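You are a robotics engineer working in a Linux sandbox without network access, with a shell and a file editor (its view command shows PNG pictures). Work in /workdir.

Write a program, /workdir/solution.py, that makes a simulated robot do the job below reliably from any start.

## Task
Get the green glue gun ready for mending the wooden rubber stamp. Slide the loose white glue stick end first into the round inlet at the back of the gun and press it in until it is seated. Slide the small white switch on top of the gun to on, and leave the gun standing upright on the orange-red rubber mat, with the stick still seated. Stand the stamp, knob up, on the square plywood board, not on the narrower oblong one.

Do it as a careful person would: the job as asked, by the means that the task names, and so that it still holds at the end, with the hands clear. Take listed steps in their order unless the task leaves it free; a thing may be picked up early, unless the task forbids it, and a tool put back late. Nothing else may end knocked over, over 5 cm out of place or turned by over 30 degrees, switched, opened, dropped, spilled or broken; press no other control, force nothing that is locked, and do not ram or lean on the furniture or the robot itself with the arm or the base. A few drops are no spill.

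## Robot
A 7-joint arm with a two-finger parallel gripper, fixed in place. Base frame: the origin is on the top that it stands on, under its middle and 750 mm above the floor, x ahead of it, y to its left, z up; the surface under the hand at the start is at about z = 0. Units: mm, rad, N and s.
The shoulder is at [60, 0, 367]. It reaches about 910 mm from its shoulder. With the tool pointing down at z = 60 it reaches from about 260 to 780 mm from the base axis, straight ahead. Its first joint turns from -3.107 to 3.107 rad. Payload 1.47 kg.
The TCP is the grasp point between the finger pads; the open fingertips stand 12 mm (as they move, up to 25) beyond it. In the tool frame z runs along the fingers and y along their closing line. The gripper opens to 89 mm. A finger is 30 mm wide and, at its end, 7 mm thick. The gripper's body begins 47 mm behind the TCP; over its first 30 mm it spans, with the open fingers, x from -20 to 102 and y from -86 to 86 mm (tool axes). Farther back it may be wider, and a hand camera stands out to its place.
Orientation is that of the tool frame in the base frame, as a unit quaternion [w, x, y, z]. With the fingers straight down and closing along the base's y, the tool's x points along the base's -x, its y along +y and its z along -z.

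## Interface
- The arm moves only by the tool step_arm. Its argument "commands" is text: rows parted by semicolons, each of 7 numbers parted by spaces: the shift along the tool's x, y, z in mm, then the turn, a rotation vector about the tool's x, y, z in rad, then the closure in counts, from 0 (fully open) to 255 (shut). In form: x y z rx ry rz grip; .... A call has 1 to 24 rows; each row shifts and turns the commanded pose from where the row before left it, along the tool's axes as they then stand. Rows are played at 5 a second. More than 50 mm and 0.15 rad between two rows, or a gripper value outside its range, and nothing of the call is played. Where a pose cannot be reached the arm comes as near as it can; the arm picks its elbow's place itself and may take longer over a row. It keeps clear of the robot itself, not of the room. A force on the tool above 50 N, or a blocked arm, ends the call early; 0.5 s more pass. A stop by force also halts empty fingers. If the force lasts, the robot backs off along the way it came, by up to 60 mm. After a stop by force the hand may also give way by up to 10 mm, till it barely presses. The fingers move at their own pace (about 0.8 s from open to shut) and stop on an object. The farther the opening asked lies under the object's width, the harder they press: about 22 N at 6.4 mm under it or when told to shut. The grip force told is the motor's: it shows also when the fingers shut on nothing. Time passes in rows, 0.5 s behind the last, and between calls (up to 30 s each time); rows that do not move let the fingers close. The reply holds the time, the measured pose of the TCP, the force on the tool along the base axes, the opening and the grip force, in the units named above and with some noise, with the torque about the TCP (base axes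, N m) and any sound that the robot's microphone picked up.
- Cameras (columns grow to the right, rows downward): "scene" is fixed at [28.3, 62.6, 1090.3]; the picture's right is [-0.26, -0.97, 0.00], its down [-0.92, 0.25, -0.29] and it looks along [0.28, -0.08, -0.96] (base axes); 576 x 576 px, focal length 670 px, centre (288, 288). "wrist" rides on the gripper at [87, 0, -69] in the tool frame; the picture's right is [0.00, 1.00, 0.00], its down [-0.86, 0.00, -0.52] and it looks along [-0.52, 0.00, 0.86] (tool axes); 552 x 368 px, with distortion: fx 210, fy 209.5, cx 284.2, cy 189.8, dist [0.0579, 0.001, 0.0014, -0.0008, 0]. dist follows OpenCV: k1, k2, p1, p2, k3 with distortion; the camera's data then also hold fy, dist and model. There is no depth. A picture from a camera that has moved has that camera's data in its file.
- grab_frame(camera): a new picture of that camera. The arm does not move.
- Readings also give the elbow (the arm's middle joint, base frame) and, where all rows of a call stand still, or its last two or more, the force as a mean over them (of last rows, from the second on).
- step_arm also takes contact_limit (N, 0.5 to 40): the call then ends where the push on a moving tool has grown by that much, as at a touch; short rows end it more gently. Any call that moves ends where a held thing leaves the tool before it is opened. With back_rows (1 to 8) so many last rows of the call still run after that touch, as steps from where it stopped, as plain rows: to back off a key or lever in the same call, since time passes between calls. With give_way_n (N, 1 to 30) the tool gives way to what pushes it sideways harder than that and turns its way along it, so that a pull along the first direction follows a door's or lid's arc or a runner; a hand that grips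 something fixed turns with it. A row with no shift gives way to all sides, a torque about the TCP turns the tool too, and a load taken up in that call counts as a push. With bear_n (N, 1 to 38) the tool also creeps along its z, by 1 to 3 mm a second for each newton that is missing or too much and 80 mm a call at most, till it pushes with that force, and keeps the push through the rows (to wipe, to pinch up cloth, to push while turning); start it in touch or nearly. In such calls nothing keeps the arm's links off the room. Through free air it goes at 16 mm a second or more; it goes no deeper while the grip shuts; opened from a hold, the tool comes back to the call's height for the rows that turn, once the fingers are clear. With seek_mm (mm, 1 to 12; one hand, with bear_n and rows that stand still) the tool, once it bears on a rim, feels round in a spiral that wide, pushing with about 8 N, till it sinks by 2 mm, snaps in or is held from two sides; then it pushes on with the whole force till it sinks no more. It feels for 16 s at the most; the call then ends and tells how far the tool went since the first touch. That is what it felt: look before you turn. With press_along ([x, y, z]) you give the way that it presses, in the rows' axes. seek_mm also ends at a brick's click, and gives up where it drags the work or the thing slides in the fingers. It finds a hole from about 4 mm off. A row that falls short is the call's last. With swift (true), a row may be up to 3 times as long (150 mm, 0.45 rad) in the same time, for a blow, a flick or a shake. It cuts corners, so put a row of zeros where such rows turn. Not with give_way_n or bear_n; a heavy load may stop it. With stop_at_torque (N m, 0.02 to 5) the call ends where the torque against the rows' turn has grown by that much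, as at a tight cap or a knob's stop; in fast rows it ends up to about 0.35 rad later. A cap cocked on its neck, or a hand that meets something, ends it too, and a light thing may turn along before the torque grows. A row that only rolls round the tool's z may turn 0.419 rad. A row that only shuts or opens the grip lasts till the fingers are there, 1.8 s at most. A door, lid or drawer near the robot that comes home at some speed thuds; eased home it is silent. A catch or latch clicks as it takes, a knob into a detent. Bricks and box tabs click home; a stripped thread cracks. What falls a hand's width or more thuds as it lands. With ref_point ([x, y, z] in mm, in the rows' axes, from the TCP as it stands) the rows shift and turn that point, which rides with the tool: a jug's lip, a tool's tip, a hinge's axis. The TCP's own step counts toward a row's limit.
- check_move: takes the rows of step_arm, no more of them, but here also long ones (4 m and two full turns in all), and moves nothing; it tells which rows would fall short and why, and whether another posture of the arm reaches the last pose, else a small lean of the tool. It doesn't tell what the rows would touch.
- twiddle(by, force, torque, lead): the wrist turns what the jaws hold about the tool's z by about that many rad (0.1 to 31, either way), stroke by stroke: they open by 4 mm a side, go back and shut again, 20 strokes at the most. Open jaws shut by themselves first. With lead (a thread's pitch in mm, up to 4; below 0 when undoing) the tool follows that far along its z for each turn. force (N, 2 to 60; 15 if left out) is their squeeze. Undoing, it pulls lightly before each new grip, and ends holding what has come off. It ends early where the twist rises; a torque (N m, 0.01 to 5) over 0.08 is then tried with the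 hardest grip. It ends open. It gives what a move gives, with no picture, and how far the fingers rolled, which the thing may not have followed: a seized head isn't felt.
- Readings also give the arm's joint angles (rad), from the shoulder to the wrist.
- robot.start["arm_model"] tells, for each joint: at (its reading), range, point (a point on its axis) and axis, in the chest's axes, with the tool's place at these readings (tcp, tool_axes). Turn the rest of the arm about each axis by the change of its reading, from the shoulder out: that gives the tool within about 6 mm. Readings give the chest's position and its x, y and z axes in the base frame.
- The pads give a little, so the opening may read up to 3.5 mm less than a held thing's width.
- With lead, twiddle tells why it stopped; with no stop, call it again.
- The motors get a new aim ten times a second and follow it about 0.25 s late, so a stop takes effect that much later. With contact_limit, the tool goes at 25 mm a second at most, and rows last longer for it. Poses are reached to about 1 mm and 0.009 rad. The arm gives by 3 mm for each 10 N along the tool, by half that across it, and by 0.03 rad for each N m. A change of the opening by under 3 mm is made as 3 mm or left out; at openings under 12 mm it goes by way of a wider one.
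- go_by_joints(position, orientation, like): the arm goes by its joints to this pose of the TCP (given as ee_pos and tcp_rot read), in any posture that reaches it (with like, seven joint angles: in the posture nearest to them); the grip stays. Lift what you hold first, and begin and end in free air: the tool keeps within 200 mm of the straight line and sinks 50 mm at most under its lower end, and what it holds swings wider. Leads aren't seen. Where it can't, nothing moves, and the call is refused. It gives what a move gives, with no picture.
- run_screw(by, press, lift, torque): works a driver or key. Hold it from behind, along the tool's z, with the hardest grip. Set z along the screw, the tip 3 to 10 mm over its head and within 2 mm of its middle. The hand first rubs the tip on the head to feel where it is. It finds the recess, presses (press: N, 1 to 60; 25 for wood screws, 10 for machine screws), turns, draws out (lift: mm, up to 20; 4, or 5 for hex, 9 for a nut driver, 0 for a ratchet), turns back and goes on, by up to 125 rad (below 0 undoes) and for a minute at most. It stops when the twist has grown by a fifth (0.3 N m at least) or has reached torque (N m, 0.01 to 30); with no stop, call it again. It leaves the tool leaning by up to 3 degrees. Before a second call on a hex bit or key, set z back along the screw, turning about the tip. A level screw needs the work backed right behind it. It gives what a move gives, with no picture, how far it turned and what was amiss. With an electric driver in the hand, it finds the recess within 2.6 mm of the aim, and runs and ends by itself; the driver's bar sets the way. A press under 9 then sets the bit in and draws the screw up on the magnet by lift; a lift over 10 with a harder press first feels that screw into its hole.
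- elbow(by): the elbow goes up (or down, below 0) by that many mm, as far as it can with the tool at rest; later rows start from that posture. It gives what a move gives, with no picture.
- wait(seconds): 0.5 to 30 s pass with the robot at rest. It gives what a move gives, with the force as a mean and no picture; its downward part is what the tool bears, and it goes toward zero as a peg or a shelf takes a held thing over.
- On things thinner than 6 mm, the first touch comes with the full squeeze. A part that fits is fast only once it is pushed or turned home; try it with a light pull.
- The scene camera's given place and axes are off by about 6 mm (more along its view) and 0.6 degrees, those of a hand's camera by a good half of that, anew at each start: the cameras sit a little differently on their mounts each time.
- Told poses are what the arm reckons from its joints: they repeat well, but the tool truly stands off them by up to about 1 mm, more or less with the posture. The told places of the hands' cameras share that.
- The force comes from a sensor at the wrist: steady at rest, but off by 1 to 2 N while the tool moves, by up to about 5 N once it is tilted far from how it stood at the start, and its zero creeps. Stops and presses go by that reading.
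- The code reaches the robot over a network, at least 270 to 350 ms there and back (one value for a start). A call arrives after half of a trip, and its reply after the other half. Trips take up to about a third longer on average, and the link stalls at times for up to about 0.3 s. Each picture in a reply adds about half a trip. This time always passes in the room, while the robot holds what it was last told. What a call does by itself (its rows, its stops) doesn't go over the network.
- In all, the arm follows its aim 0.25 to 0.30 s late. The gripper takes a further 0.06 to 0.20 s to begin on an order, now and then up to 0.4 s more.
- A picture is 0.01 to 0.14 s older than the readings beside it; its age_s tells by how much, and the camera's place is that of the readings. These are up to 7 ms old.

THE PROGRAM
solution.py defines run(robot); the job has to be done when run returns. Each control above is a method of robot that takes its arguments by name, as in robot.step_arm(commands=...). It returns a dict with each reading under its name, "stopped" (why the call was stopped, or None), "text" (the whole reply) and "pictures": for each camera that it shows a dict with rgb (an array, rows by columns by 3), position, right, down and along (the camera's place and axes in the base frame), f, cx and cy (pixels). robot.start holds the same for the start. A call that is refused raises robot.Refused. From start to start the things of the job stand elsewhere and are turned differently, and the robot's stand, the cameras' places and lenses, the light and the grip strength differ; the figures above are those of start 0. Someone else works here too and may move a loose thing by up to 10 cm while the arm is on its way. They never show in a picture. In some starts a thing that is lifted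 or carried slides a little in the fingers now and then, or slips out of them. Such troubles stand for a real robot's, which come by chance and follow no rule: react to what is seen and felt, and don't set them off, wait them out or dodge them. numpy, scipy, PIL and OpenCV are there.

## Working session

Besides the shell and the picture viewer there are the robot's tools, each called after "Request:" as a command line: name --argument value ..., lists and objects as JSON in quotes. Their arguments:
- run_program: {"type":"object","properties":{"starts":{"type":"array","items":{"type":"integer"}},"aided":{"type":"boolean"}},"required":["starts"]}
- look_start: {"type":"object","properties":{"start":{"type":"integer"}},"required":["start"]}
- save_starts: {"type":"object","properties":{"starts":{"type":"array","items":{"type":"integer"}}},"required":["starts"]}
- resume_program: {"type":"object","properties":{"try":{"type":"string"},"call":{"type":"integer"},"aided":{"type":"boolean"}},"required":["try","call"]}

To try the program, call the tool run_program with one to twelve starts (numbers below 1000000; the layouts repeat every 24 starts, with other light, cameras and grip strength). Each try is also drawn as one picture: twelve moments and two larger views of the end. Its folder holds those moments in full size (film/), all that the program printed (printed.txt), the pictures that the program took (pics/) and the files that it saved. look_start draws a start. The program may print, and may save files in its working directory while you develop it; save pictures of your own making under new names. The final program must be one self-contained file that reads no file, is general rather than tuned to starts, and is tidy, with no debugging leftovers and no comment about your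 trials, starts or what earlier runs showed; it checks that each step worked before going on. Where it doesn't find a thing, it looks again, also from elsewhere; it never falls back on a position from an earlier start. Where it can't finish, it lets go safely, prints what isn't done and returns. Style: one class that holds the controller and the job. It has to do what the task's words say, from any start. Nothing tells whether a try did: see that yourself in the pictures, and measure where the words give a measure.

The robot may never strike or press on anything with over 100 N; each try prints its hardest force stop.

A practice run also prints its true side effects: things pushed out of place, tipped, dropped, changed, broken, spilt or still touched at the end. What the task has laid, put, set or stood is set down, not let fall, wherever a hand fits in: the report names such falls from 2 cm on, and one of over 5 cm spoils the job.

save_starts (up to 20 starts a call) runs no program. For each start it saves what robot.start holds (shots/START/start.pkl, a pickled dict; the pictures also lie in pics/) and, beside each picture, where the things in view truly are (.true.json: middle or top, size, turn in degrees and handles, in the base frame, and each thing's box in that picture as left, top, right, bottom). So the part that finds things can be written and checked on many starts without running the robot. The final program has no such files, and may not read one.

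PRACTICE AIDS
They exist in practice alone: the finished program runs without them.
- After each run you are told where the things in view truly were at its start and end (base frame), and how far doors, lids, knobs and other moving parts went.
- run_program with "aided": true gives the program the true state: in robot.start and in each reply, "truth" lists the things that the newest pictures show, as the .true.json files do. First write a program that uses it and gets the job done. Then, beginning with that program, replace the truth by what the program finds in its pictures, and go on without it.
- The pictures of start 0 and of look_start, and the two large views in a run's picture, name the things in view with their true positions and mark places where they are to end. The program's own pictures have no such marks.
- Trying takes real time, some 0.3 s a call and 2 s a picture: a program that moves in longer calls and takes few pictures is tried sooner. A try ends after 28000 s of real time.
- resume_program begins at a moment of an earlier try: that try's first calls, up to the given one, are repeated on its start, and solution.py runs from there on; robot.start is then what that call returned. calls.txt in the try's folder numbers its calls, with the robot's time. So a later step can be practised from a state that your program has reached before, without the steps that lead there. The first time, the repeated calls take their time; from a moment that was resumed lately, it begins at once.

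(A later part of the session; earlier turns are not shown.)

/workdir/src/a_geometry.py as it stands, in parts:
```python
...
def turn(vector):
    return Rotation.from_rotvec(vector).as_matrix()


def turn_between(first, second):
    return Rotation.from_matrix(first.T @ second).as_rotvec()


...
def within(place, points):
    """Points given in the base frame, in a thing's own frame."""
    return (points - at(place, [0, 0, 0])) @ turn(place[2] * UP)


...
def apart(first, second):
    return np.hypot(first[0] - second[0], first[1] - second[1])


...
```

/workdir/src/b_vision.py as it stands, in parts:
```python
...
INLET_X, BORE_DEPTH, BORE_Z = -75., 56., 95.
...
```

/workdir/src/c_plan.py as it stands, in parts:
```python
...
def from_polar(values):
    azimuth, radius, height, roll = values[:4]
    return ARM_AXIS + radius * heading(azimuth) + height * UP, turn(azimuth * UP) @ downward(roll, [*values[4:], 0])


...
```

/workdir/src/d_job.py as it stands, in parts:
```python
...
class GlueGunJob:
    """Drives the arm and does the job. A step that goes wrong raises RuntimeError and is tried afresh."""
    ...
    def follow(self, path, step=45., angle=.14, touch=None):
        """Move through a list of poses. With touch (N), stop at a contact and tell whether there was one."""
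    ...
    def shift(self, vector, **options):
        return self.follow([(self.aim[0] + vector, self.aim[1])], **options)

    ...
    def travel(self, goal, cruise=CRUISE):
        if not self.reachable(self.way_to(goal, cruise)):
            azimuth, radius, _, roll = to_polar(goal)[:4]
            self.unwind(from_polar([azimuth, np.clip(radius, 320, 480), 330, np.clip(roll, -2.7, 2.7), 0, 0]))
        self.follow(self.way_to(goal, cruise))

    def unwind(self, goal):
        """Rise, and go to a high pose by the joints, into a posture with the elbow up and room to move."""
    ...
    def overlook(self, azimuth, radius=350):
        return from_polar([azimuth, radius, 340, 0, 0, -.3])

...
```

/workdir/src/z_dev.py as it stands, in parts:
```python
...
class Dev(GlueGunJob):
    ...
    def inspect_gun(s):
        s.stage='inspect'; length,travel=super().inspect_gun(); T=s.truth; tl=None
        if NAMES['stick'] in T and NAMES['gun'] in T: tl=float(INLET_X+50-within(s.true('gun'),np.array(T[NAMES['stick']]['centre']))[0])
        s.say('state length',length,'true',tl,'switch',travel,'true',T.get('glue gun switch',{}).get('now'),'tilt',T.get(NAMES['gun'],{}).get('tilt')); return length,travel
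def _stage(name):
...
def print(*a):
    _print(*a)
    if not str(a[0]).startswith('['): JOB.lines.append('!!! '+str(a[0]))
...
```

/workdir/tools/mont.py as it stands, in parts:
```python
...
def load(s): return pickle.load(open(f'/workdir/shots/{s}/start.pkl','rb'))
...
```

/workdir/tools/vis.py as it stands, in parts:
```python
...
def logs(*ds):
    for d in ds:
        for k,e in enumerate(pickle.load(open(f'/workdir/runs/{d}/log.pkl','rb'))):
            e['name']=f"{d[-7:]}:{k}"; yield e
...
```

View /workdir/tmp/f.png

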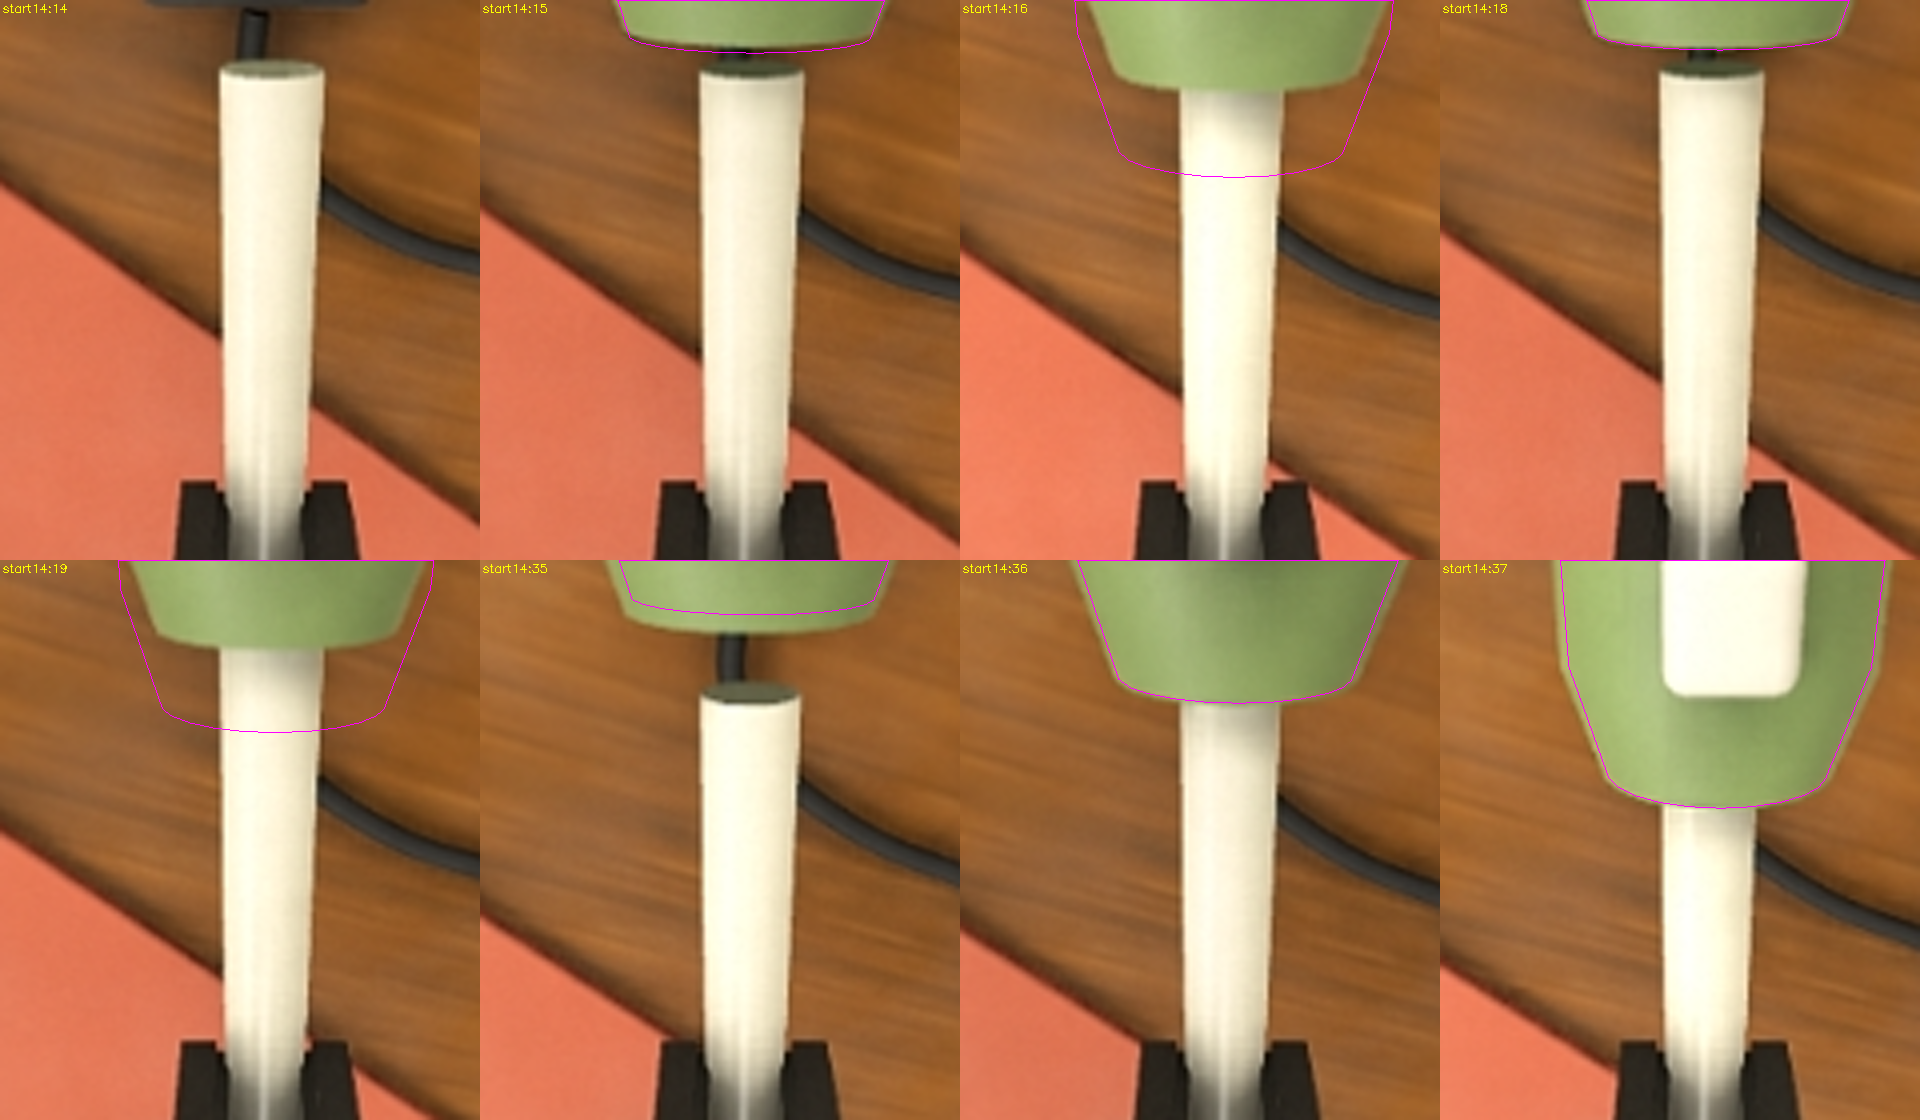

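```bash
cd /workdir && for d in runs/021_* runs/022_* runs/024_*; do echo "== $d: $(grep -o 'enter [-0-9.]* [A-Za-z]*' $d/dev.txt | tr '\n' ';')"; grep -E 'state length|> slide|> press|> move' $d/dev.txt | sed -E 's/^\[[0-9]+\] //; s/state length/L/; s/tilt 0//' | tr '\n' '|'; echo; done
```

```text
== runs/021_start0: enter 0 False;enter 1.5 True;
L None true -217.7 switch -0.2 true 0.0 |L 53.8 true 55.1 switch -0.5 true 0.0 |> press_stick|L 44.7 true 44.6 switch -0.2 true 0.0 |> slide_switch|L 44.9 true 44.6 switch 7.9 true 8.3 |> move_gun|L 44.7 true 43.6 switch 8.6 true 8.3 |> move_gun|L 54.1 true 56.5 switch 8.7 true 8.3 |> press_stick|L 44.6 true 43.8 switch 8.6 true 8.3 |> move_gun|L 69.7 true 78.5 switch 8.8 true 8.3 |> press_stick|L 66.3 true 75.0 switch 9.0 true 8.3 |> press_stick|L 57.8 true 61.5 switch 8.8 true 8.3 |> press_stick|L 44.5 true 43.9 switch 8.6 true 8.3 |> move_gun|L 44.5 true 45.1 switch 8.6 true 8.3 |L 44.6 true 45.1 switch 8.6 true 8.3 |
== runs/021_start1: enter 0 True;
L None true -222.5 switch 0.6 true 0.0 |L 50.9 true 55.0 switch 1.0 true 0.0 |> press_stick|L 42.2 true 43.6 switch 1.4 true 0.0 |> slide_switch|L 42.2 true 44.3 switch 9.9 true 9.0 |> move_gun|L 41.8 true 44.9 switch 9.8 true 9.0 |L 42.7 true 44.9 switch 9.5 true 9.0 |
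== runs/021_start2: enter 0 True;
L None true -45.8 switch 0.6 true 0.0 |L None true 4.5 switch 0.7 true 0.0 |L 52.0 true 53.9 switch 0.7 true 0.0 |> press_stick|L 43.6 true 44.1 switch 0.7 true 0.0 |> slide_switch|L 43.5 true 45.0 switch 9.9 true 9.0 |> move_gun|L 43.6 true 45.0 switch 9.6 true 9.0 |L 43.1 true 45.0 switch 9.8 true 9.0 |
== runs/021_start3: enter 0 True;
L None true -43.7 switch -0.7 true 0.0 |L 52.7 true 55.5 switch 0.1 true 0.0 |> press_stick|L 43.2 true 43.9 switch -0.4 true 0.0 |> slide_switch|L 43.8 true 44.3 switch 8.8 true 8.9 |> move_gun|
== runs/022_start0: enter 0 False;enter 1.5 True;
L None true -217.7 switch -0.8 true 0.0 |L 57.8 true 58.2 switch -0.1 true 0.0 |> press_stick|L 44.9 true 43.7 switch -0.6 true 0.0 |> slide_switch|L 45.1 true 44.0 switch 7.7 true 8.3 |> move_gun|L 44.5 true 44.3 switch 8.7 true 8.3 |L 44.1 true 44.3 switch 8.6 true 8.3 |
== runs/022_start3: enter 0 True;
L None true -43.7 switch -0.7 true 0.0 |L 56.0 true 56.9 switch -0.1 true 0.0 |> press_stick|L 43.1 true 43.9 switch -0.1 true 0.0 |> slide_switch|L 43.1 true 45.2 switch 9.3 true 9.0 |> move_gun|L 43.1 true 43.9 switch 9.2 true 9.0 |L 43.0 true 43.9 switch 9.0 true 9.0 |
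== runs/022_start4: enter 0 True;
L None true 18.5 switch -1.0 true 0.0 |L 52.7 true 55.0 switch -2.3 true 0.0 |> press_stick|L 42.2 true 44.3 switch -1.2 true 0.0 |> slide_switch|L 42.2 true 43.9 switch 8.6 true 9.0 |> move_gun|L 42.4 true 43.9 switch 10.6 true 9.0 |L 42.5 true 43.9 switch 10.4 true 9.0 |
== runs/022_start5: enter 0 True;
L None true -78.7 switch -1.5 true 0.0 |L 54.7 true 55.7 switch -3.2 true 0.0 |> press_stick|L 42.8 true 43.7 switch -2.9 true 0.0 |> slide_switch|L 42.6 true 44.4 switch 8.2 true 9.0 |> move_gun|L 42.0 true 44.6 switch 8.5 true 9.0 |L 42.0 true 44.6 switch 8.2 true 9.0 |
== runs/022_start6: enter 0 True;
L None true -106.5 switch -2.4 true 0.0 |L None true -104.3 switch -2.2 true 0.0 |L 54.4 true 54.2 switch -4.1 true 0.0 |> press_stick|L 43.4 true 44.4 switch -3.3 true 0.0 |> slide_switch|L 43.1 true 44.3 switch 8.6 true 9.0 |> move_gun|L 42.7 true 44.0 switch 9.4 true 9.0 |L 42.6 true 44.0 switch 9.8 true 9.0 |
== runs/022_start7: enter 0 True;
L None true 288.4 switch -0.3 true 0.0 |L None true 294.9 switch -0.6 true 0.0 |L 54.5 true 56.2 switch -4.0 true 0.0 |> press_stick|L 42.8 true 43.9 switch 0.1 true 0.0 |> slide_switch|L 42.8 true 43.9 switch 8.3 true 9.0 |> move_gun|L 42.6 true 44.3 switch 8.9 true 9.0 |L 42.4 true 44.3 switch 9.4 true 9.0 |
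== runs/024_start11: enter 0 True;
L None true -254.1 switch 0.2 true 0.0 |L 53.5 true 55.1 switch 0.4 true 0.0 |> press_stick|L 42.5 true 44.5 switch 0.6 true 0.0 |> slide_switch|L 42.3 true 43.9 switch 9.3 true 8.8 |> move_gun|L 41.5 true 44.6 switch 9.6 true 8.8 |L 41.5 true 44.6 switch 9.7 true 8.8 |
== runs/024_start12: enter 0 True;
L None true -88.4 switch 1.5 true 0.0 |L 53.6 true 56.3 switch 1.5 true 0.0 |> press_stick|L 42.5 true 43.6 switch 1.0 true 0.0 |> slide_switch|L 42.2 true 44.3 switch 10.2 true 9.0 |> move_gun|L 41.9 true 43.9 switch 10.2 true 9.0 |L 41.7 true 43.9 switch 10.7 true 9.0 |
== runs/024_start13: enter 0 True;
L None true -145.8 switch 0.4 true 0.0 |L None true -145.8 switch 0.7 true 0.0 |L 52.7 true 56.1 switch 1.0 true 0.0 |> press_stick|L 41.9 true 44.0 switch 0.4 true 0.0 |> slide_switch|L 42.0 true 44.1 switch 9.6 true 9.0 |> move_gun|L 41.9 true 44.0 switch 9.9 true 9.0 |L 42.3 true 44.0 switch 9.8 true 9.0 |
== runs/024_start14: enter 0 False;enter 1.5 False;enter -1.5 False;enter 3 False;enter -3 False;enter 0 True;
L None true -142.0 switch 0.3 true 0.0 |L None true -105.9 switch 0.3 true 0.0 |L 53.2 true 56.0 switch 0.7 true 0.0 |> press_stick|L 41.6 true 44.3 switch 1.0 true 0.0 |> slide_switch|L 42.2 true 43.3 switch 4.3 true 3.4 |> slide_switch|L 41.6 true 43.3 switch 3.8 true 3.5 |> slide_switch|L 41.8 true 43.6 switch 7.2 true 6.4 |> move_gun|L 43.6 true 46.5 switch 7.1 true 6.4 |> move_gun|L 43.2 true 45.9 switch 7.7 true 6.4 |L 43.1 true 45.9 switch 7.6 true 6.4 |
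== runs/024_start15: enter 0 True;
L None true -104.3 switch 0.1 true 0.0 |L 47.8 true 48.8 switch 0.7 true 0.0 |> press_stick|L 43.2 true 43.4 switch 0.7 true 0.0 |> slide_switch|L 43.1 true 44.8 switch 9.5 true 9.0 |> move_gun|L 42.4 true 44.6 switch 10.1 true 9.0 |L 42.6 true 44.6 switch 10.2 true 9.0 |
== runs/024_start18: enter 0 True;
L None true 166.1 switch -1.3 true 0.0 |L 54.9 true 56.3 switch -0.3 true 0.0 |> press_stick|L 43.0 true 44.1 switch 0.0 true 0.0 |> slide_switch|L 43.2 true 44.1 switch 8.1 true 9.0 |> move_gun|L 42.4 true 43.7 switch 10.1 true 9.0 |L 42.5 true 43.7 switch 9.7 true 9.0 |
== runs/024_start8: enter 0 True;
L None true -266.0 switch 0.2 true 0.0 |L 54.5 true 56.1 switch 0.7 true 0.0 |> press_stick|L 43.3 true 44.0 switch 1.0 true 0.0 |> slide_switch|L 43.3 true 43.9 switch 9.8 true 9.0 |> move_gun|L 42.8 true 44.0 switch 9.4 true 9.0 |L 42.5 true 44.0 switch 9.6 true 9.0 |
== runs/024_start9: enter 0 True;
L None true -166.7 switch 0.1 true 0.0 |L 54.8 true 55.4 switch 0.8 true 0.0 |> press_stick|L 43.6 true 44.0 switch 0.5 true 0.0 |> slide_switch|L 43.0 true 44.0 switch 9.7 true 9.0 |> move_gun|L 41.8 true 43.6 switch 10.1 true 9.0 |L 42.0 true 43.6 switch 9.9 true 9.0 |
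```

```bash
cd /workdir && grep -n -B12 -A12 'met something' runs/024_start13/dev.txt | cut -c1-220; echo; tail -25 runs/024_start12/dev.txt | cut -c1-200
```

```text
1-[1]   unwind [ 1.2 -0.6 -0.6  2.1 -0.4  1.5 -2.5]
2-[23] survey offset [-0.3 -0.4  0.4] gun [-2.3  0.8  0.5] mat [ 2.7 -3.3  0.6] board [ 2.6 -1.2  0.3] stick [ 0.6 -1.6  0.3] stamp [-4.3 -1.1  0.3]
3-[35]   see #8 gun True q=0.98 shift 2.7 err [-0.3 -1.1  0.2]
4-[35] state length None true -145.8 switch 0.4 true 0.0 tilt 0
5-[35] > insert_stick
6-[43]   see #9 stick True q=0.85 shift 2.4 err [1.2 0.7 0.1]
7-[43]   plan the stick checks 1 cost 47.4
8-[51]   see #10 stick True q=0.81 shift 0.4 err [1.  0.3 0.2]
9-[56]    reply [263.5  -9.8  29.3] F [-0.5, -0.3, 1.9] op 28.1 stopped in row 9: the force on the tool changed by as much as was aske []
10:!!! Setback: the fingers met something on their way down to the stick.
11-[57] > recover
12-[57]   unwind [ 1.2 -0.6 -1.8  3.  -1.6  0.5 -1.4]
13-[72]   see #11 gun True q=0.97 shift 0.2 err [-0.5 -1.   0.3]
14-[72] state length None true -145.8 switch 0.7 true 0.0 tilt 0
15-[72] > insert_stick
16-[79]   see #12 stick True q=0.79 shift 0.7 err [1.8 0.4 0.1]
17-[79]   plan the stick checks 1 cost 45.3
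18-[87]   see #13 stick True q=0.79 shift 0.8 err [1.  0.5 0.7]
19-[100]   picked stick 10.3 [257.9  -3.8  26.1] polar [ 2.4  0.  -0. ] j [ 0.3  0.4 -0.4  3.1 -0.5 -0.3 -2. ]
20-[102]   inhand #14 stick [15.3  0.2 20.6] tilt 90 op 10.3
21-[102]     hold q=0.48 [65.4 -0.1 20.6  0. ]
22-[102]     hold q=0.48 [65.2 -0.2 20.6  0. ]

[316]   unwind [ 0.2 -0.2  1.1  2.5  0.2  0.8 -0.2]
[320] > stand_stamp
[322]   see #48 board True q=1.00 shift 0.3 err [ 2.3  0.1 -0.7]
[328]   see #49 stamp True q=0.85 shift 0.2 err [ 0.2  4.2 -1.5]
!!! Setback: the stamp is out of reach.
[328] > recover
[328]   unwind [-0.4 -0.7 -0.8  2.8 -0.6  1.   0.5]
[337] > stand_stamp
[342]   see #50 board True q=1.00 shift 0.4 err [ 1.9  0.1 -0.5]
[349]   see #51 stamp True q=0.86 shift 0.2 err [ 0.3  4.3 -0.8]
!!! Setback: the stamp is out of reach.
[349] > recover
[349]   unwind [-1.1 -0.5 -0.   2.8 -0.   0.8  0. ]
[356] > stand_stamp
[362]   see #52 board True q=1.00 shift 0.6 err [ 2.5 -0.1 -0.7]
[368]   see #53 stamp True q=0.85 shift 0.2 err [ 0.4  4.4 -1.7]
!!! Setback: the stamp is out of reach.
[368] > recover
[368]   unwind [-1.1 -0.5 -0.   2.8 -0.   0.8  0. ]
[382]   see #54 gun True q=0.93 shift 0.2 err [-1.2  0.1 -0.6]
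[382] state length 41.7 true 43.9 switch 10.7 true 9.0 tilt 0
[382] > recover
[382]   unwind [-1.1  0.3  0.3  1.9 -0.1  0.9  2.6]
!!! Not done: stand the stamp on the board.
[387] real 1137.1
```

```bash
cd /workdir && cat > tmp/a.py <<'E'
exec(open('tools/vis.py').read())
import os
for d in sys.argv[1:]:
    c,P=pickle.load(open(f'runs/{d}/clutter.pkl','rb')); L=list(logs(d))
    print('==',d)
    ins=[e for e in L if e['name'] and e['held']=='stick']
    g=ins[3]['places']['gun'] if len(ins)>3 else None
    out=[]
    for st,t,pose,F,T,op,j,h in P:
        if h=='stick' and 105<pose[0][2]<125 and apart(pose[0],g)<170:
            tip=pose[0]+pose[1]@[65,0,20.8]
            out.append(np.round(within(g,tip)-[INLET_X,0,95.2],1))
    print(' '.join(f'({a:.1f},{b:.1f},{c:.1f})' for a,b,c in out[:16]))
E
python tmp/a.py 022_start0 022_start3 022_start4 022_start5 022_start6 022_start7 024_start8 024_start9 024_start11 024_start12 024_start13 024_start14 024_start15 024_start18
```

```text
== 022_start0
(-9.6,-1.3,0.0) (-2.1,0.0,0.9) (-1.3,-0.9,-0.1) (-1.5,-1.3,-0.1) (-2.6,0.4,1.2) (-1.0,-0.3,0.7) (-0.4,0.5,-0.1) (-0.5,-1.1,0.4) (-0.6,-0.1,-0.2) (9.7,0.4,-0.2) (-0.8,2.6,1.5) (6.4,1.0,2.9) (6.4,2.6,1.6) (6.3,1.9,1.5) (6.4,1.4,0.8) (8.5,1.6,2.6)
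== 022_start3
(-9.3,1.1,0.3) (-1.1,-1.0,-0.3) (-0.7,-0.1,0.4) (1.4,-0.5,-0.0) (1.1,-0.9,0.2) (1.2,-0.7,0.2) (1.9,1.0,0.1) (12.3,0.6,-0.3) (43.5,-0.3,-0.9)
== 022_start4
(-10.0,-0.6,0.9) (-2.7,0.9,-0.0) (-2.7,0.6,1.4) (-3.1,0.4,-0.5) (-2.3,-0.1,0.9) (-1.1,0.1,1.2) (-0.1,-0.0,0.7) (-1.2,0.5,-0.3) (-0.3,0.4,0.9) (9.2,0.7,1.0) (45.1,0.5,1.4)
== 022_start5
(-8.6,-0.9,0.4) (-2.3,0.4,0.5) (-1.1,0.1,0.6) (-0.5,-0.1,-0.3) (-1.8,-0.3,1.4) (-0.9,0.8,0.0) (0.6,0.2,0.1) (-0.7,0.0,0.1) (-0.3,-0.5,0.7) (9.7,-0.6,1.2) (44.7,0.1,0.6)
== 022_start6
(-10.8,0.8,-0.1) (-3.1,-0.2,-0.1) (-1.1,-0.3,-0.1) (-2.1,0.3,0.2) (-2.1,0.2,0.0) (1.9,-1.2,0.1) (2.6,0.6,-0.2) (0.9,-0.6,-0.1) (2.3,0.1,-0.0) (12.5,-0.1,-0.2) (44.8,-0.9,0.2)
== 022_start7
(-10.6,0.2,-0.6) (-1.4,0.1,0.2) (-2.5,-0.4,-0.5) (-1.4,-0.1,0.9) (-2.1,-0.6,0.2) (-1.5,0.2,-1.0) (0.0,0.3,0.6) (-0.6,-0.6,-0.2) (-0.3,-0.5,0.1) (9.9,-0.1,-0.6) (44.3,-0.4,-0.3)
== 024_start8
(-11.8,0.8,0.7) (-5.1,-0.2,1.5) (-5.2,-0.1,0.3) (-4.8,-0.7,1.0) (-5.0,0.3,1.1) (-3.6,-0.9,0.2) (-3.8,-1.0,1.3) (-3.7,-0.4,0.1) (-3.8,-0.2,1.3) (6.6,-0.4,0.5) (44.2,-0.7,0.8)
== 024_start9
(-12.5,0.7,0.1) (-4.6,0.8,0.1) (-4.3,-1.0,0.9) (-3.9,0.1,-0.4) (-4.6,0.7,0.5) (-3.8,0.1,0.7) (-3.8,-0.4,0.6) (-3.7,0.2,-0.7) (-4.5,0.7,0.3) (6.7,1.0,1.1) (44.2,0.7,0.6)
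== 024_start11
(-12.3,-2.1,0.2) (-4.0,0.3,-0.8) (-5.0,-1.2,-0.1) (-4.8,-0.1,1.0) (-4.6,-1.2,-0.9) (-3.5,-0.4,-0.4) (-3.6,-0.2,0.6) (-3.8,-0.3,-0.1) (-3.6,-0.2,-0.6) (6.6,-0.2,-0.8) (44.5,-0.9,0.5)
== 024_start12
(-10.9,0.8,0.2) (-4.6,0.1,1.2) (-4.8,0.3,0.2) (-4.9,0.4,1.2) (-4.5,-0.6,0.0) (-4.4,0.7,0.4) (-4.0,-0.2,0.3) (-5.2,-0.8,1.4) (-4.2,0.7,0.4) (6.9,0.7,0.2) (44.2,0.4,0.0)
== 024_start13
(-10.9,-1.3,-0.2) (-4.3,0.2,0.0) (-4.2,0.7,-0.0) (-4.0,-0.9,-0.8) (-4.4,-0.5,-0.2) (-3.3,-0.5,0.9) (-3.5,0.2,-0.6) (-3.4,-0.5,-0.7) (-4.1,-0.9,0.4) (5.8,-0.6,0.2) (44.5,-0.6,-1.1)
== 024_start14
(-16.4,0.3,0.1) (-10.2,0.6,0.1) (-8.5,0.9,-0.6) (-7.9,0.9,0.4) (-9.2,1.4,-0.1) (-8.3,0.8,1.0) (1.5,0.6,0.9) (-9.3,1.2,0.5) (-2.3,-0.2,2.4) (-2.2,0.1,1.3) (-2.2,0.1,1.3) (-2.1,0.7,1.3) (-0.8,0.2,1.5) (9.3,0.8,1.6) (-2.0,-0.4,-0.7) (5.3,-0.2,-2.0)
== 024_start15
(-17.6,0.2,-0.4) (-11.1,-0.0,0.4) (-11.2,0.3,0.0) (-12.4,0.0,0.1) (-11.5,-0.1,0.2) (-10.6,-1.0,-0.9) (-11.0,0.6,0.3) (-10.2,-0.4,0.7) (-11.4,-0.3,-0.2) (-1.2,0.5,-0.5) (43.5,1.3,-0.3)
== 024_start18
(-10.7,-1.0,0.8) (-3.8,0.3,0.6) (-3.1,1.1,-0.1) (-3.0,0.4,1.4) (-3.1,0.1,0.3) (-2.0,0.8,1.3) (7.3,0.8,1.0) (43.5,-0.4,0.9)
```

```bash
cd /workdir && cat src/a_geometry.py src/b_vision.py src/c_plan.py src/d_job.py > solution.py && cat >> solution.py <<'E'

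def run(robot):
    j=GlueGunJob(robot); rng=np.random.default_rng(0)
    j.unwind(j.overlook(0))
    for gain in (1,.5,.3):
        print('gain',gain)
        for trial in range(8):
            goal=from_polar([-.3+.08*trial,330+20*trial,200,-2+.5*trial,0,0])
            P=lambda d:(goal[0]+d*goal[1][:,0],goal[1])
            def err(d):
                return ((j.pose[0]+j.pose[1]@[65,0,21])-(P(d)[0]+goal[1]@[65,0,21]))@goal[1]
            j.travel(P(-8),200); out=[]
            for k in range(7):
                e=err(0); 
                rot=turn_between(j.pose[1],goal[1]) if k==0 else np.zeros(3)
                if k==0: j.follow([(j.aim[0]+goal[0]-j.pose[0],j.aim[1]@turn(rot))]*2,step=15)
                else: j.follow([(j.aim[0]-gain*goal[1]@(e*[0,1,1]),j.aim[1])]*2,step=15)
                out.append(err(0))
            for k in range(3):
                j.shift(2*goal[1][:,0],step=2); out.append(err(2*k+2))
            print(' '.join(f'({b:.1f},{c:.1f})' for a,b,c in out))
E
python -m py_compile solution.py
```

```text
(no output)
```

Request:
run_program --starts '[14]' --aided true

```text
start 14: the program ran to its end; ended at 366 s after 292 calls; force stops 0; side effects: none; picture: runs/025_start14/film.png
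truly, at the start (base frame, mm): hot melt stick middle [170.0, 280.0, 5.0], turned -90.0 degrees; glue gun inlet top [370.0, 199.0, 95.0], turned -75.0 degrees; glue gun switch middle [381.0, 164.0, 117.0], slid to 0.0 (shut 0.0, open 9.0); rubber stamp middle [194.0, 336.0, 38.0], turned -16.0 degrees; plywood coaster blank middle [174.0, 420.0, 3.0], turned 175.0 degrees; glue gun middle [364.0, 217.0, 56.0], turned 107.0 degrees; iron rest top [373.0, 1.0, 6.0], turned -112.0 degrees; dryer switch middle [420.0, 495.0, 58.0], slid to 0.0 (shut 0.0, open 9.0); craft dryer middle [420.0, 520.0, 27.0], turned 90.0 degrees; glue drip tile middle [350.0, 362.0, 3.0], turned 94.0 degrees
truly, at the end (base frame, mm): hot melt stick middle [170.0, 280.0, 5.0], turned -90.0 degrees; glue gun inlet top [370.0, 199.0, 95.0], turned -75.0 degrees; glue gun switch middle [381.0, 164.0, 117.0], slid to 0.0 (shut 0.0, open 9.0); rubber stamp middle [194.0, 336.0, 38.0], turned -16.0 degrees; plywood coaster blank middle [174.0, 420.0, 3.0], turned 175.0 degrees; glue gun middle [364.0, 217.0, 56.0], turned 107.0 degrees; iron rest top [373.0, 1.0, 6.0], turned -112.0 degrees; glue gun trigger middle [368.0, 206.0, 56.0], slid to -0.0 (shut 0.0, open 13.0); silicone iron rest middle [373.0, 1.0, 3.0], turned -112.0 degrees; iron plug middle [622.0, 60.0, -90.0], turned 90.0 degrees; glue gun plug middle [622.0, 250.0, -90.0], turned 90.0 degrees; glue drip tile middle [350.0, 362.0, 3.0], turned 94.0 degrees; craft dryer middle [420.0, 520.0, 27.0], turned 90.0 degrees
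truly, parts that move: glue gun switch slides from 0 (shut) to 9 (open) mm: 0 at the start, 0 to 0 on the way, 0 at the end; dryer switch slides from 0 (shut) to 9 (open) mm: 0 at the start, 0 to 0 on the way, 0 at the end; glue gun trigger slides from 0 (shut) to 13 (open) mm: -0 at the start, -0 to -0 on the way, -0 at the end
0.0) (0.2,-0.1) (0.2,-0.1) (0.2,-0.1) (-1.1,-0.3) (0.2,0.0) (0.2,0.0) (0.3,-0.1) (0.3,0.1) (0.5,-0.1)
(0.3,-0.6) (0.2,0.5) (0.2,0.4) (0.4,-0.8) (-0.4,0.3) (0.1,0.0) (0.1,-0.1) (-0.1,-0.1) (0.1,0.0) (0.3,0.1)
(0.5,0.2) (0.5,0.1) (-0.6,0.5) (-0.5,-0.6) (0.6,-0.5) (0.5,0.4) (-0.7,0.6) (-0.2,0.2) (-0.9,0.4) (-0.4,0.4)
(-0.6,-0.3) (-0.6,-0.4) (0.8,1.0) (-0.6,-0.1) (0.7,0.1) (-0.3,0.1) (-0.2,0.1) (0.2,-0.5) (0.5,-0.2) (0.1,0.1)
(-0.9,-0.2) (0.8,0.0) (-0.7,0.2) (0.9,0.1) (-0.8,0.3) (0.3,-1.0) (0.2,0.4) (-0.4,0.3) (-0.1,0.6) (0.3,0.7)
(-0.1,0.2) (-0.0,0.2) (-0.0,0.2) (0.1,0.2) (0.0,-1.0) (-0.1,-0.1) (-0.1,-0.1) (-0.6,0.1) (0.2,0.1) (0.2,0.2)
(-0.2,0.0) (-0.1,0.0) (-0.1,0.0) (-0.1,0.0) (-0.1,0.0) (-0.1,0.0) (-0.1,0.0) (0.7,-0.1) (0.5,0.0) (0.7,0.1)
gain 0.5
(-0.9,0.1) (0.1,0.1) (-0.1,0.2) (-0.1,0.2) (-0.1,0.2) (-0.1,0.2) (-0.1,0.2) (-0.2,0.3) (0.0,0.5) (0.1,0.4)
(0.3,0.3) (0.2,0.2) (0.2,0.2) (0.2,0.2) (0.2,0.2) (0.2,0.2) (0.2,0.2) (-0.1,-0.0) (0.2,0.1) (-0.0,0.4)
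(0.7,-0.0) (0.5,-0.1) (-0.0,-0.1) (0.0,-0.1) (0.0,-0.1) (0.0,-0.1) (0.0,1.2) (0.1,1.2) (-0.4,1.1) (0.3,-0.0)
(0.9,-0.0) (-0.1,-0.1) (-0.1,-0.1) (-0.1,-0.1) (-0.1,-0.1) (-0.1,-0.1) (-0.1,-0.1) (0.6,-0.2) (0.6,-0.1) (-0.3,-0.0)
(0.6,0.1) (0.6,0.1) (-0.7,-0.6) (0.8,0.4) (-0.4,-0.5) (-0.2,-0.4) (0.7,0.5) (0.0,0.3) (0.6,0.2) (0.1,0.6)
(0.1,-0.6) (0.0,-0.5) (0.0,0.6) (0.0,0.6) (0.2,-0.5) (0.2,-0.4) (-0.1,0.7) (-0.8,0.7) (-0.3,0.6) (-0.4,0.6)
(-0.5,0.7) (-0.1,-0.5) (0.4,-0.0) (0.3,0.1) (0.3,0.1) (0.3,0.1) (0.3,0.1) (-0.1,0.1) (-0.3,-0.0) (0.4,0.4)
(-0.5,-0.5) (-0.6,-0.5) (-0.6,-0.4) (0.3,-0.5) (0.1,0.4) (0.3,0.2) (0.2,0.2) (0.1,-0.4) (0.4,-0.4) (-0.2,-0.1)
gain 0.3
(-0.1,0.5) (-0.1,0.5) (-0.1,0.5) (-0.0,-0.6) (0.0,-0.6) (0.0,-0.6) (0.1,0.7) (0.7,0.6) (0.3,0.4) (0.3,0.5)
(-0.1,-0.4) (-0.3,-0.5) (-0.3,-0.5) (-0.3,-0.5) (-0.3,-0.5) (0.1,-0.2) (0.2,0.0) (0.4,0.2) (0.9,0.1) (0.9,0.3)
(0.0,-0.9) (-0.0,-0.9) (0.1,0.1) (0.0,0.1) (0.0,0.1) (0.0,0.1) (0.0,0.1) (0.1,0.0) (0.4,0.2) (0.1,0.0)
(0.9,0.3) (0.9,0.3) (-0.1,0.3) (-0.1,0.3) (-0.1,0.3) (-0.1,-0.3) (-0.3,-0.2) (0.3,-0.2) (-0.6,-0.2) (-0.3,0.0)
(0.5,-0.5) (0.4,-0.4) (0.4,-0.4) (0.4,-0.4) (0.4,-0.4) (0.4,0.6) (0.4,0.5) (-0.3,0.4) (0.2,0.2) (-0.4,0.6)
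(-0.1,0.1) (0.0,0.1) (0.0,0.1) (0.0,0.1) (0.0,0.1) (0.0,0.1) (-0.1,0.1) (-0.5,-0.2) (-0.6,0.1) (-0.2,0.1)
(0.6,0.1) (0.6,-0.1) (0.6,-0.1) (0.6,-0.1) (-0.3,-0.1) (-0.3,-0.1) (-0.3,-0.1) (0.1,0.0) (-0.1,0.0) (0.3,-0.3)
(-0.3,0.2) (-0.1,0.2) (-0.2,0.2) (-0.2,0.2) (-0.2,0.2) (-0.2,0.2) (0.8,-0.0) (0.5,-0.0) (0.4,0.3) (0.2,0.3)
```

```bash
cd /workdir && for d in runs/02[1-4]_*; do echo "$d: $(grep -B1 '^!!!' $d/dev.txt | grep '^!!!' | cut -c5-70 | uniq -c | tr -s ' ' | tr '\n' ';')"; done; grep -h 'inhand.*stick' runs/02[1-4]_*/dev.txt | awk '{print $NF, $(NF-2)}' | sort | uniq -c
```

```text
runs/021_start0:  2 Setback: the gun has slipped out of the fingers.; 1 Setback: the stamp has slipped out of the fingers.; 5 Setback: the stamp is no longer where it was.; 1 Not done: stand the stamp on the board.;
runs/021_start1:  1 The job is done.;
runs/021_start2:  1 Setback: the fingers have missed the stick.; 1 The job is done.;
runs/021_start3:  8 Setback: the gun cannot be made out.; 1 Not done: stand the gun on the mat.;
runs/022_start0:  1 Setback: the arm stopped short: out of reach.; 1 The job is done.;
runs/022_start3:  1 The job is done.;
runs/022_start4:  1 The job is done.;
runs/022_start5:  1 The job is done.;
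runs/022_start6:  1 Setback: the fingers have missed the stick.; 1 The job is done.;
runs/022_start7:  1 Setback: the fingers have missed the stick.; 1 The job is done.;
runs/023_start3: 
runs/024_start11:  1 The job is done.;
runs/024_start12:  6 Setback: the stamp is out of reach.; 1 Setback: the arm stopped short: out of reach.; 3 Setback: the stamp is out of reach.; 1 Not done: stand the stamp on the board.;
runs/024_start13:  1 Setback: the fingers met something on their way down to the stick.; 1 The job is done.;
runs/024_start14:  1 Setback: the stick does not enter the inlet.; 1 Setback: the gun has slid in the fingers.; 1 The job is done.;
runs/024_start15:  1 The job is done.;
runs/024_start18:  1 The job is done.;
runs/024_start8:  1 The job is done.;
runs/024_start9:  1 The job is done.;
     31 10.3 90
      5 10.3 91
     18 10.4 90
     18 10.5 90
      2 10.7 90
      1 10.8 89
     33 10.8 90
      3 10.9 90
      2 10.9 91grep: runs/023_start3/dev.txt: No such file or directory
```

```bash
cd /workdir && grep -E 'inhand|picked|!!!|slid' runs/021_start0/dev.txt | cut -c1-150 | head -70; cat runs/021_start0/printed.txt | tail -5; ls runs/021_start0
```

```text
[56]   picked stick 10.7 [307.6  89.9  26.9] polar [-1.1  0.  -0. ] j [ 0.3  0.4 -0.   2.9 -0.2 -0.1  1.3]
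[59]   inhand #11 stick [16.   0.7 21. ] tilt 90 op 10.7
[65]   inhand #12 stick [18.2  1.7 22.2] tilt 90 op 10.5
[70]   inhand #13 stick [19.3  1.  22.4] tilt 90 op 10.5
[76]   inhand #14 stick [18.8  0.7 22.3] tilt 90 op 10.5
[83]   inhand #15 stick [19.1  1.  22.6] tilt 90 op 10.5
[85]   inhand #16 stick [17.9  1.1 21.9] tilt 90 op 10.5
[91]   inhand #17 stick [18.6  1.1 22. ] tilt 90 op 10.5
[98]   inhand #18 stick [18.6  1.2 22.7] tilt 90 op 10.5
[127] > slide_switch
[172]   picked gun 29.6 [ 485.7 -169.9   87.5] polar [ 0.1  0.  -0. ] j [ 0.1  0.5 -0.4  2.3  0.4  0.5 -0.4]
[180]   inhand #26 gun [-43.3   0.8  29.7] tilt 1 op 29.6
[227]   picked gun 29.6 [ 238.9 -239.4   93. ] polar [0.1 0.  0. ] j [ 0.8 -0.3 -1.9  2.8 -0.9  0.4  0.5]
!!! Setback: the gun has slipped out of the fingers.
[289]   picked gun 29.6 [ 273.1 -259.6   93.3] polar [ 0.2  0.  -0. ] j [ 1.  -0.4 -2.1  2.7 -0.8  0.4  0.4]
!!! Setback: the gun has slipped out of the fingers.
[394]   picked gun 29.6 [ 251.1 -240.5   93.2] polar [ 0.2 -0.  -0. ] j [ 0.9 -0.3 -2.   2.8 -0.8  0.4  0.4]
[403]   inhand #49 gun [-45.1   0.7  31.8] tilt 1 op 29.6
[450]   picked stamp 27.5 [155.4 328.3  72. ] polar [ 0. -0.  0.] j [ 0.6  0.3  0.6  2.7 -0.7  0.3  0.5]
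!!! Setback: the stamp has slipped out of the fingers.
!!! Setback: the stamp is no longer where it was.
!!! Setback: the stamp is no longer where it was.
!!! Setback: the stamp is no longer where it was.
!!! Setback: the stamp is no longer where it was.
!!! Setback: the stamp is no longer where it was.
!!! Not done: stand the stamp on the board.
Setback: the stamp is no longer where it was.
[547]   see #68 stamp False q=0.53 shift 0.0 err [ 23.1 -14.4   0.9]
[560]   see #70 stamp False q=0.43 shift 0.0 err [ 22.2 -13.8   8.8]
Setback: the stamp is no longer where it was.
Not done: stand the stamp on the board.
calls.txt
clutter.pkl
dev.txt
film
film.png
log.pkl
pics
printed.txt
solution.py
```

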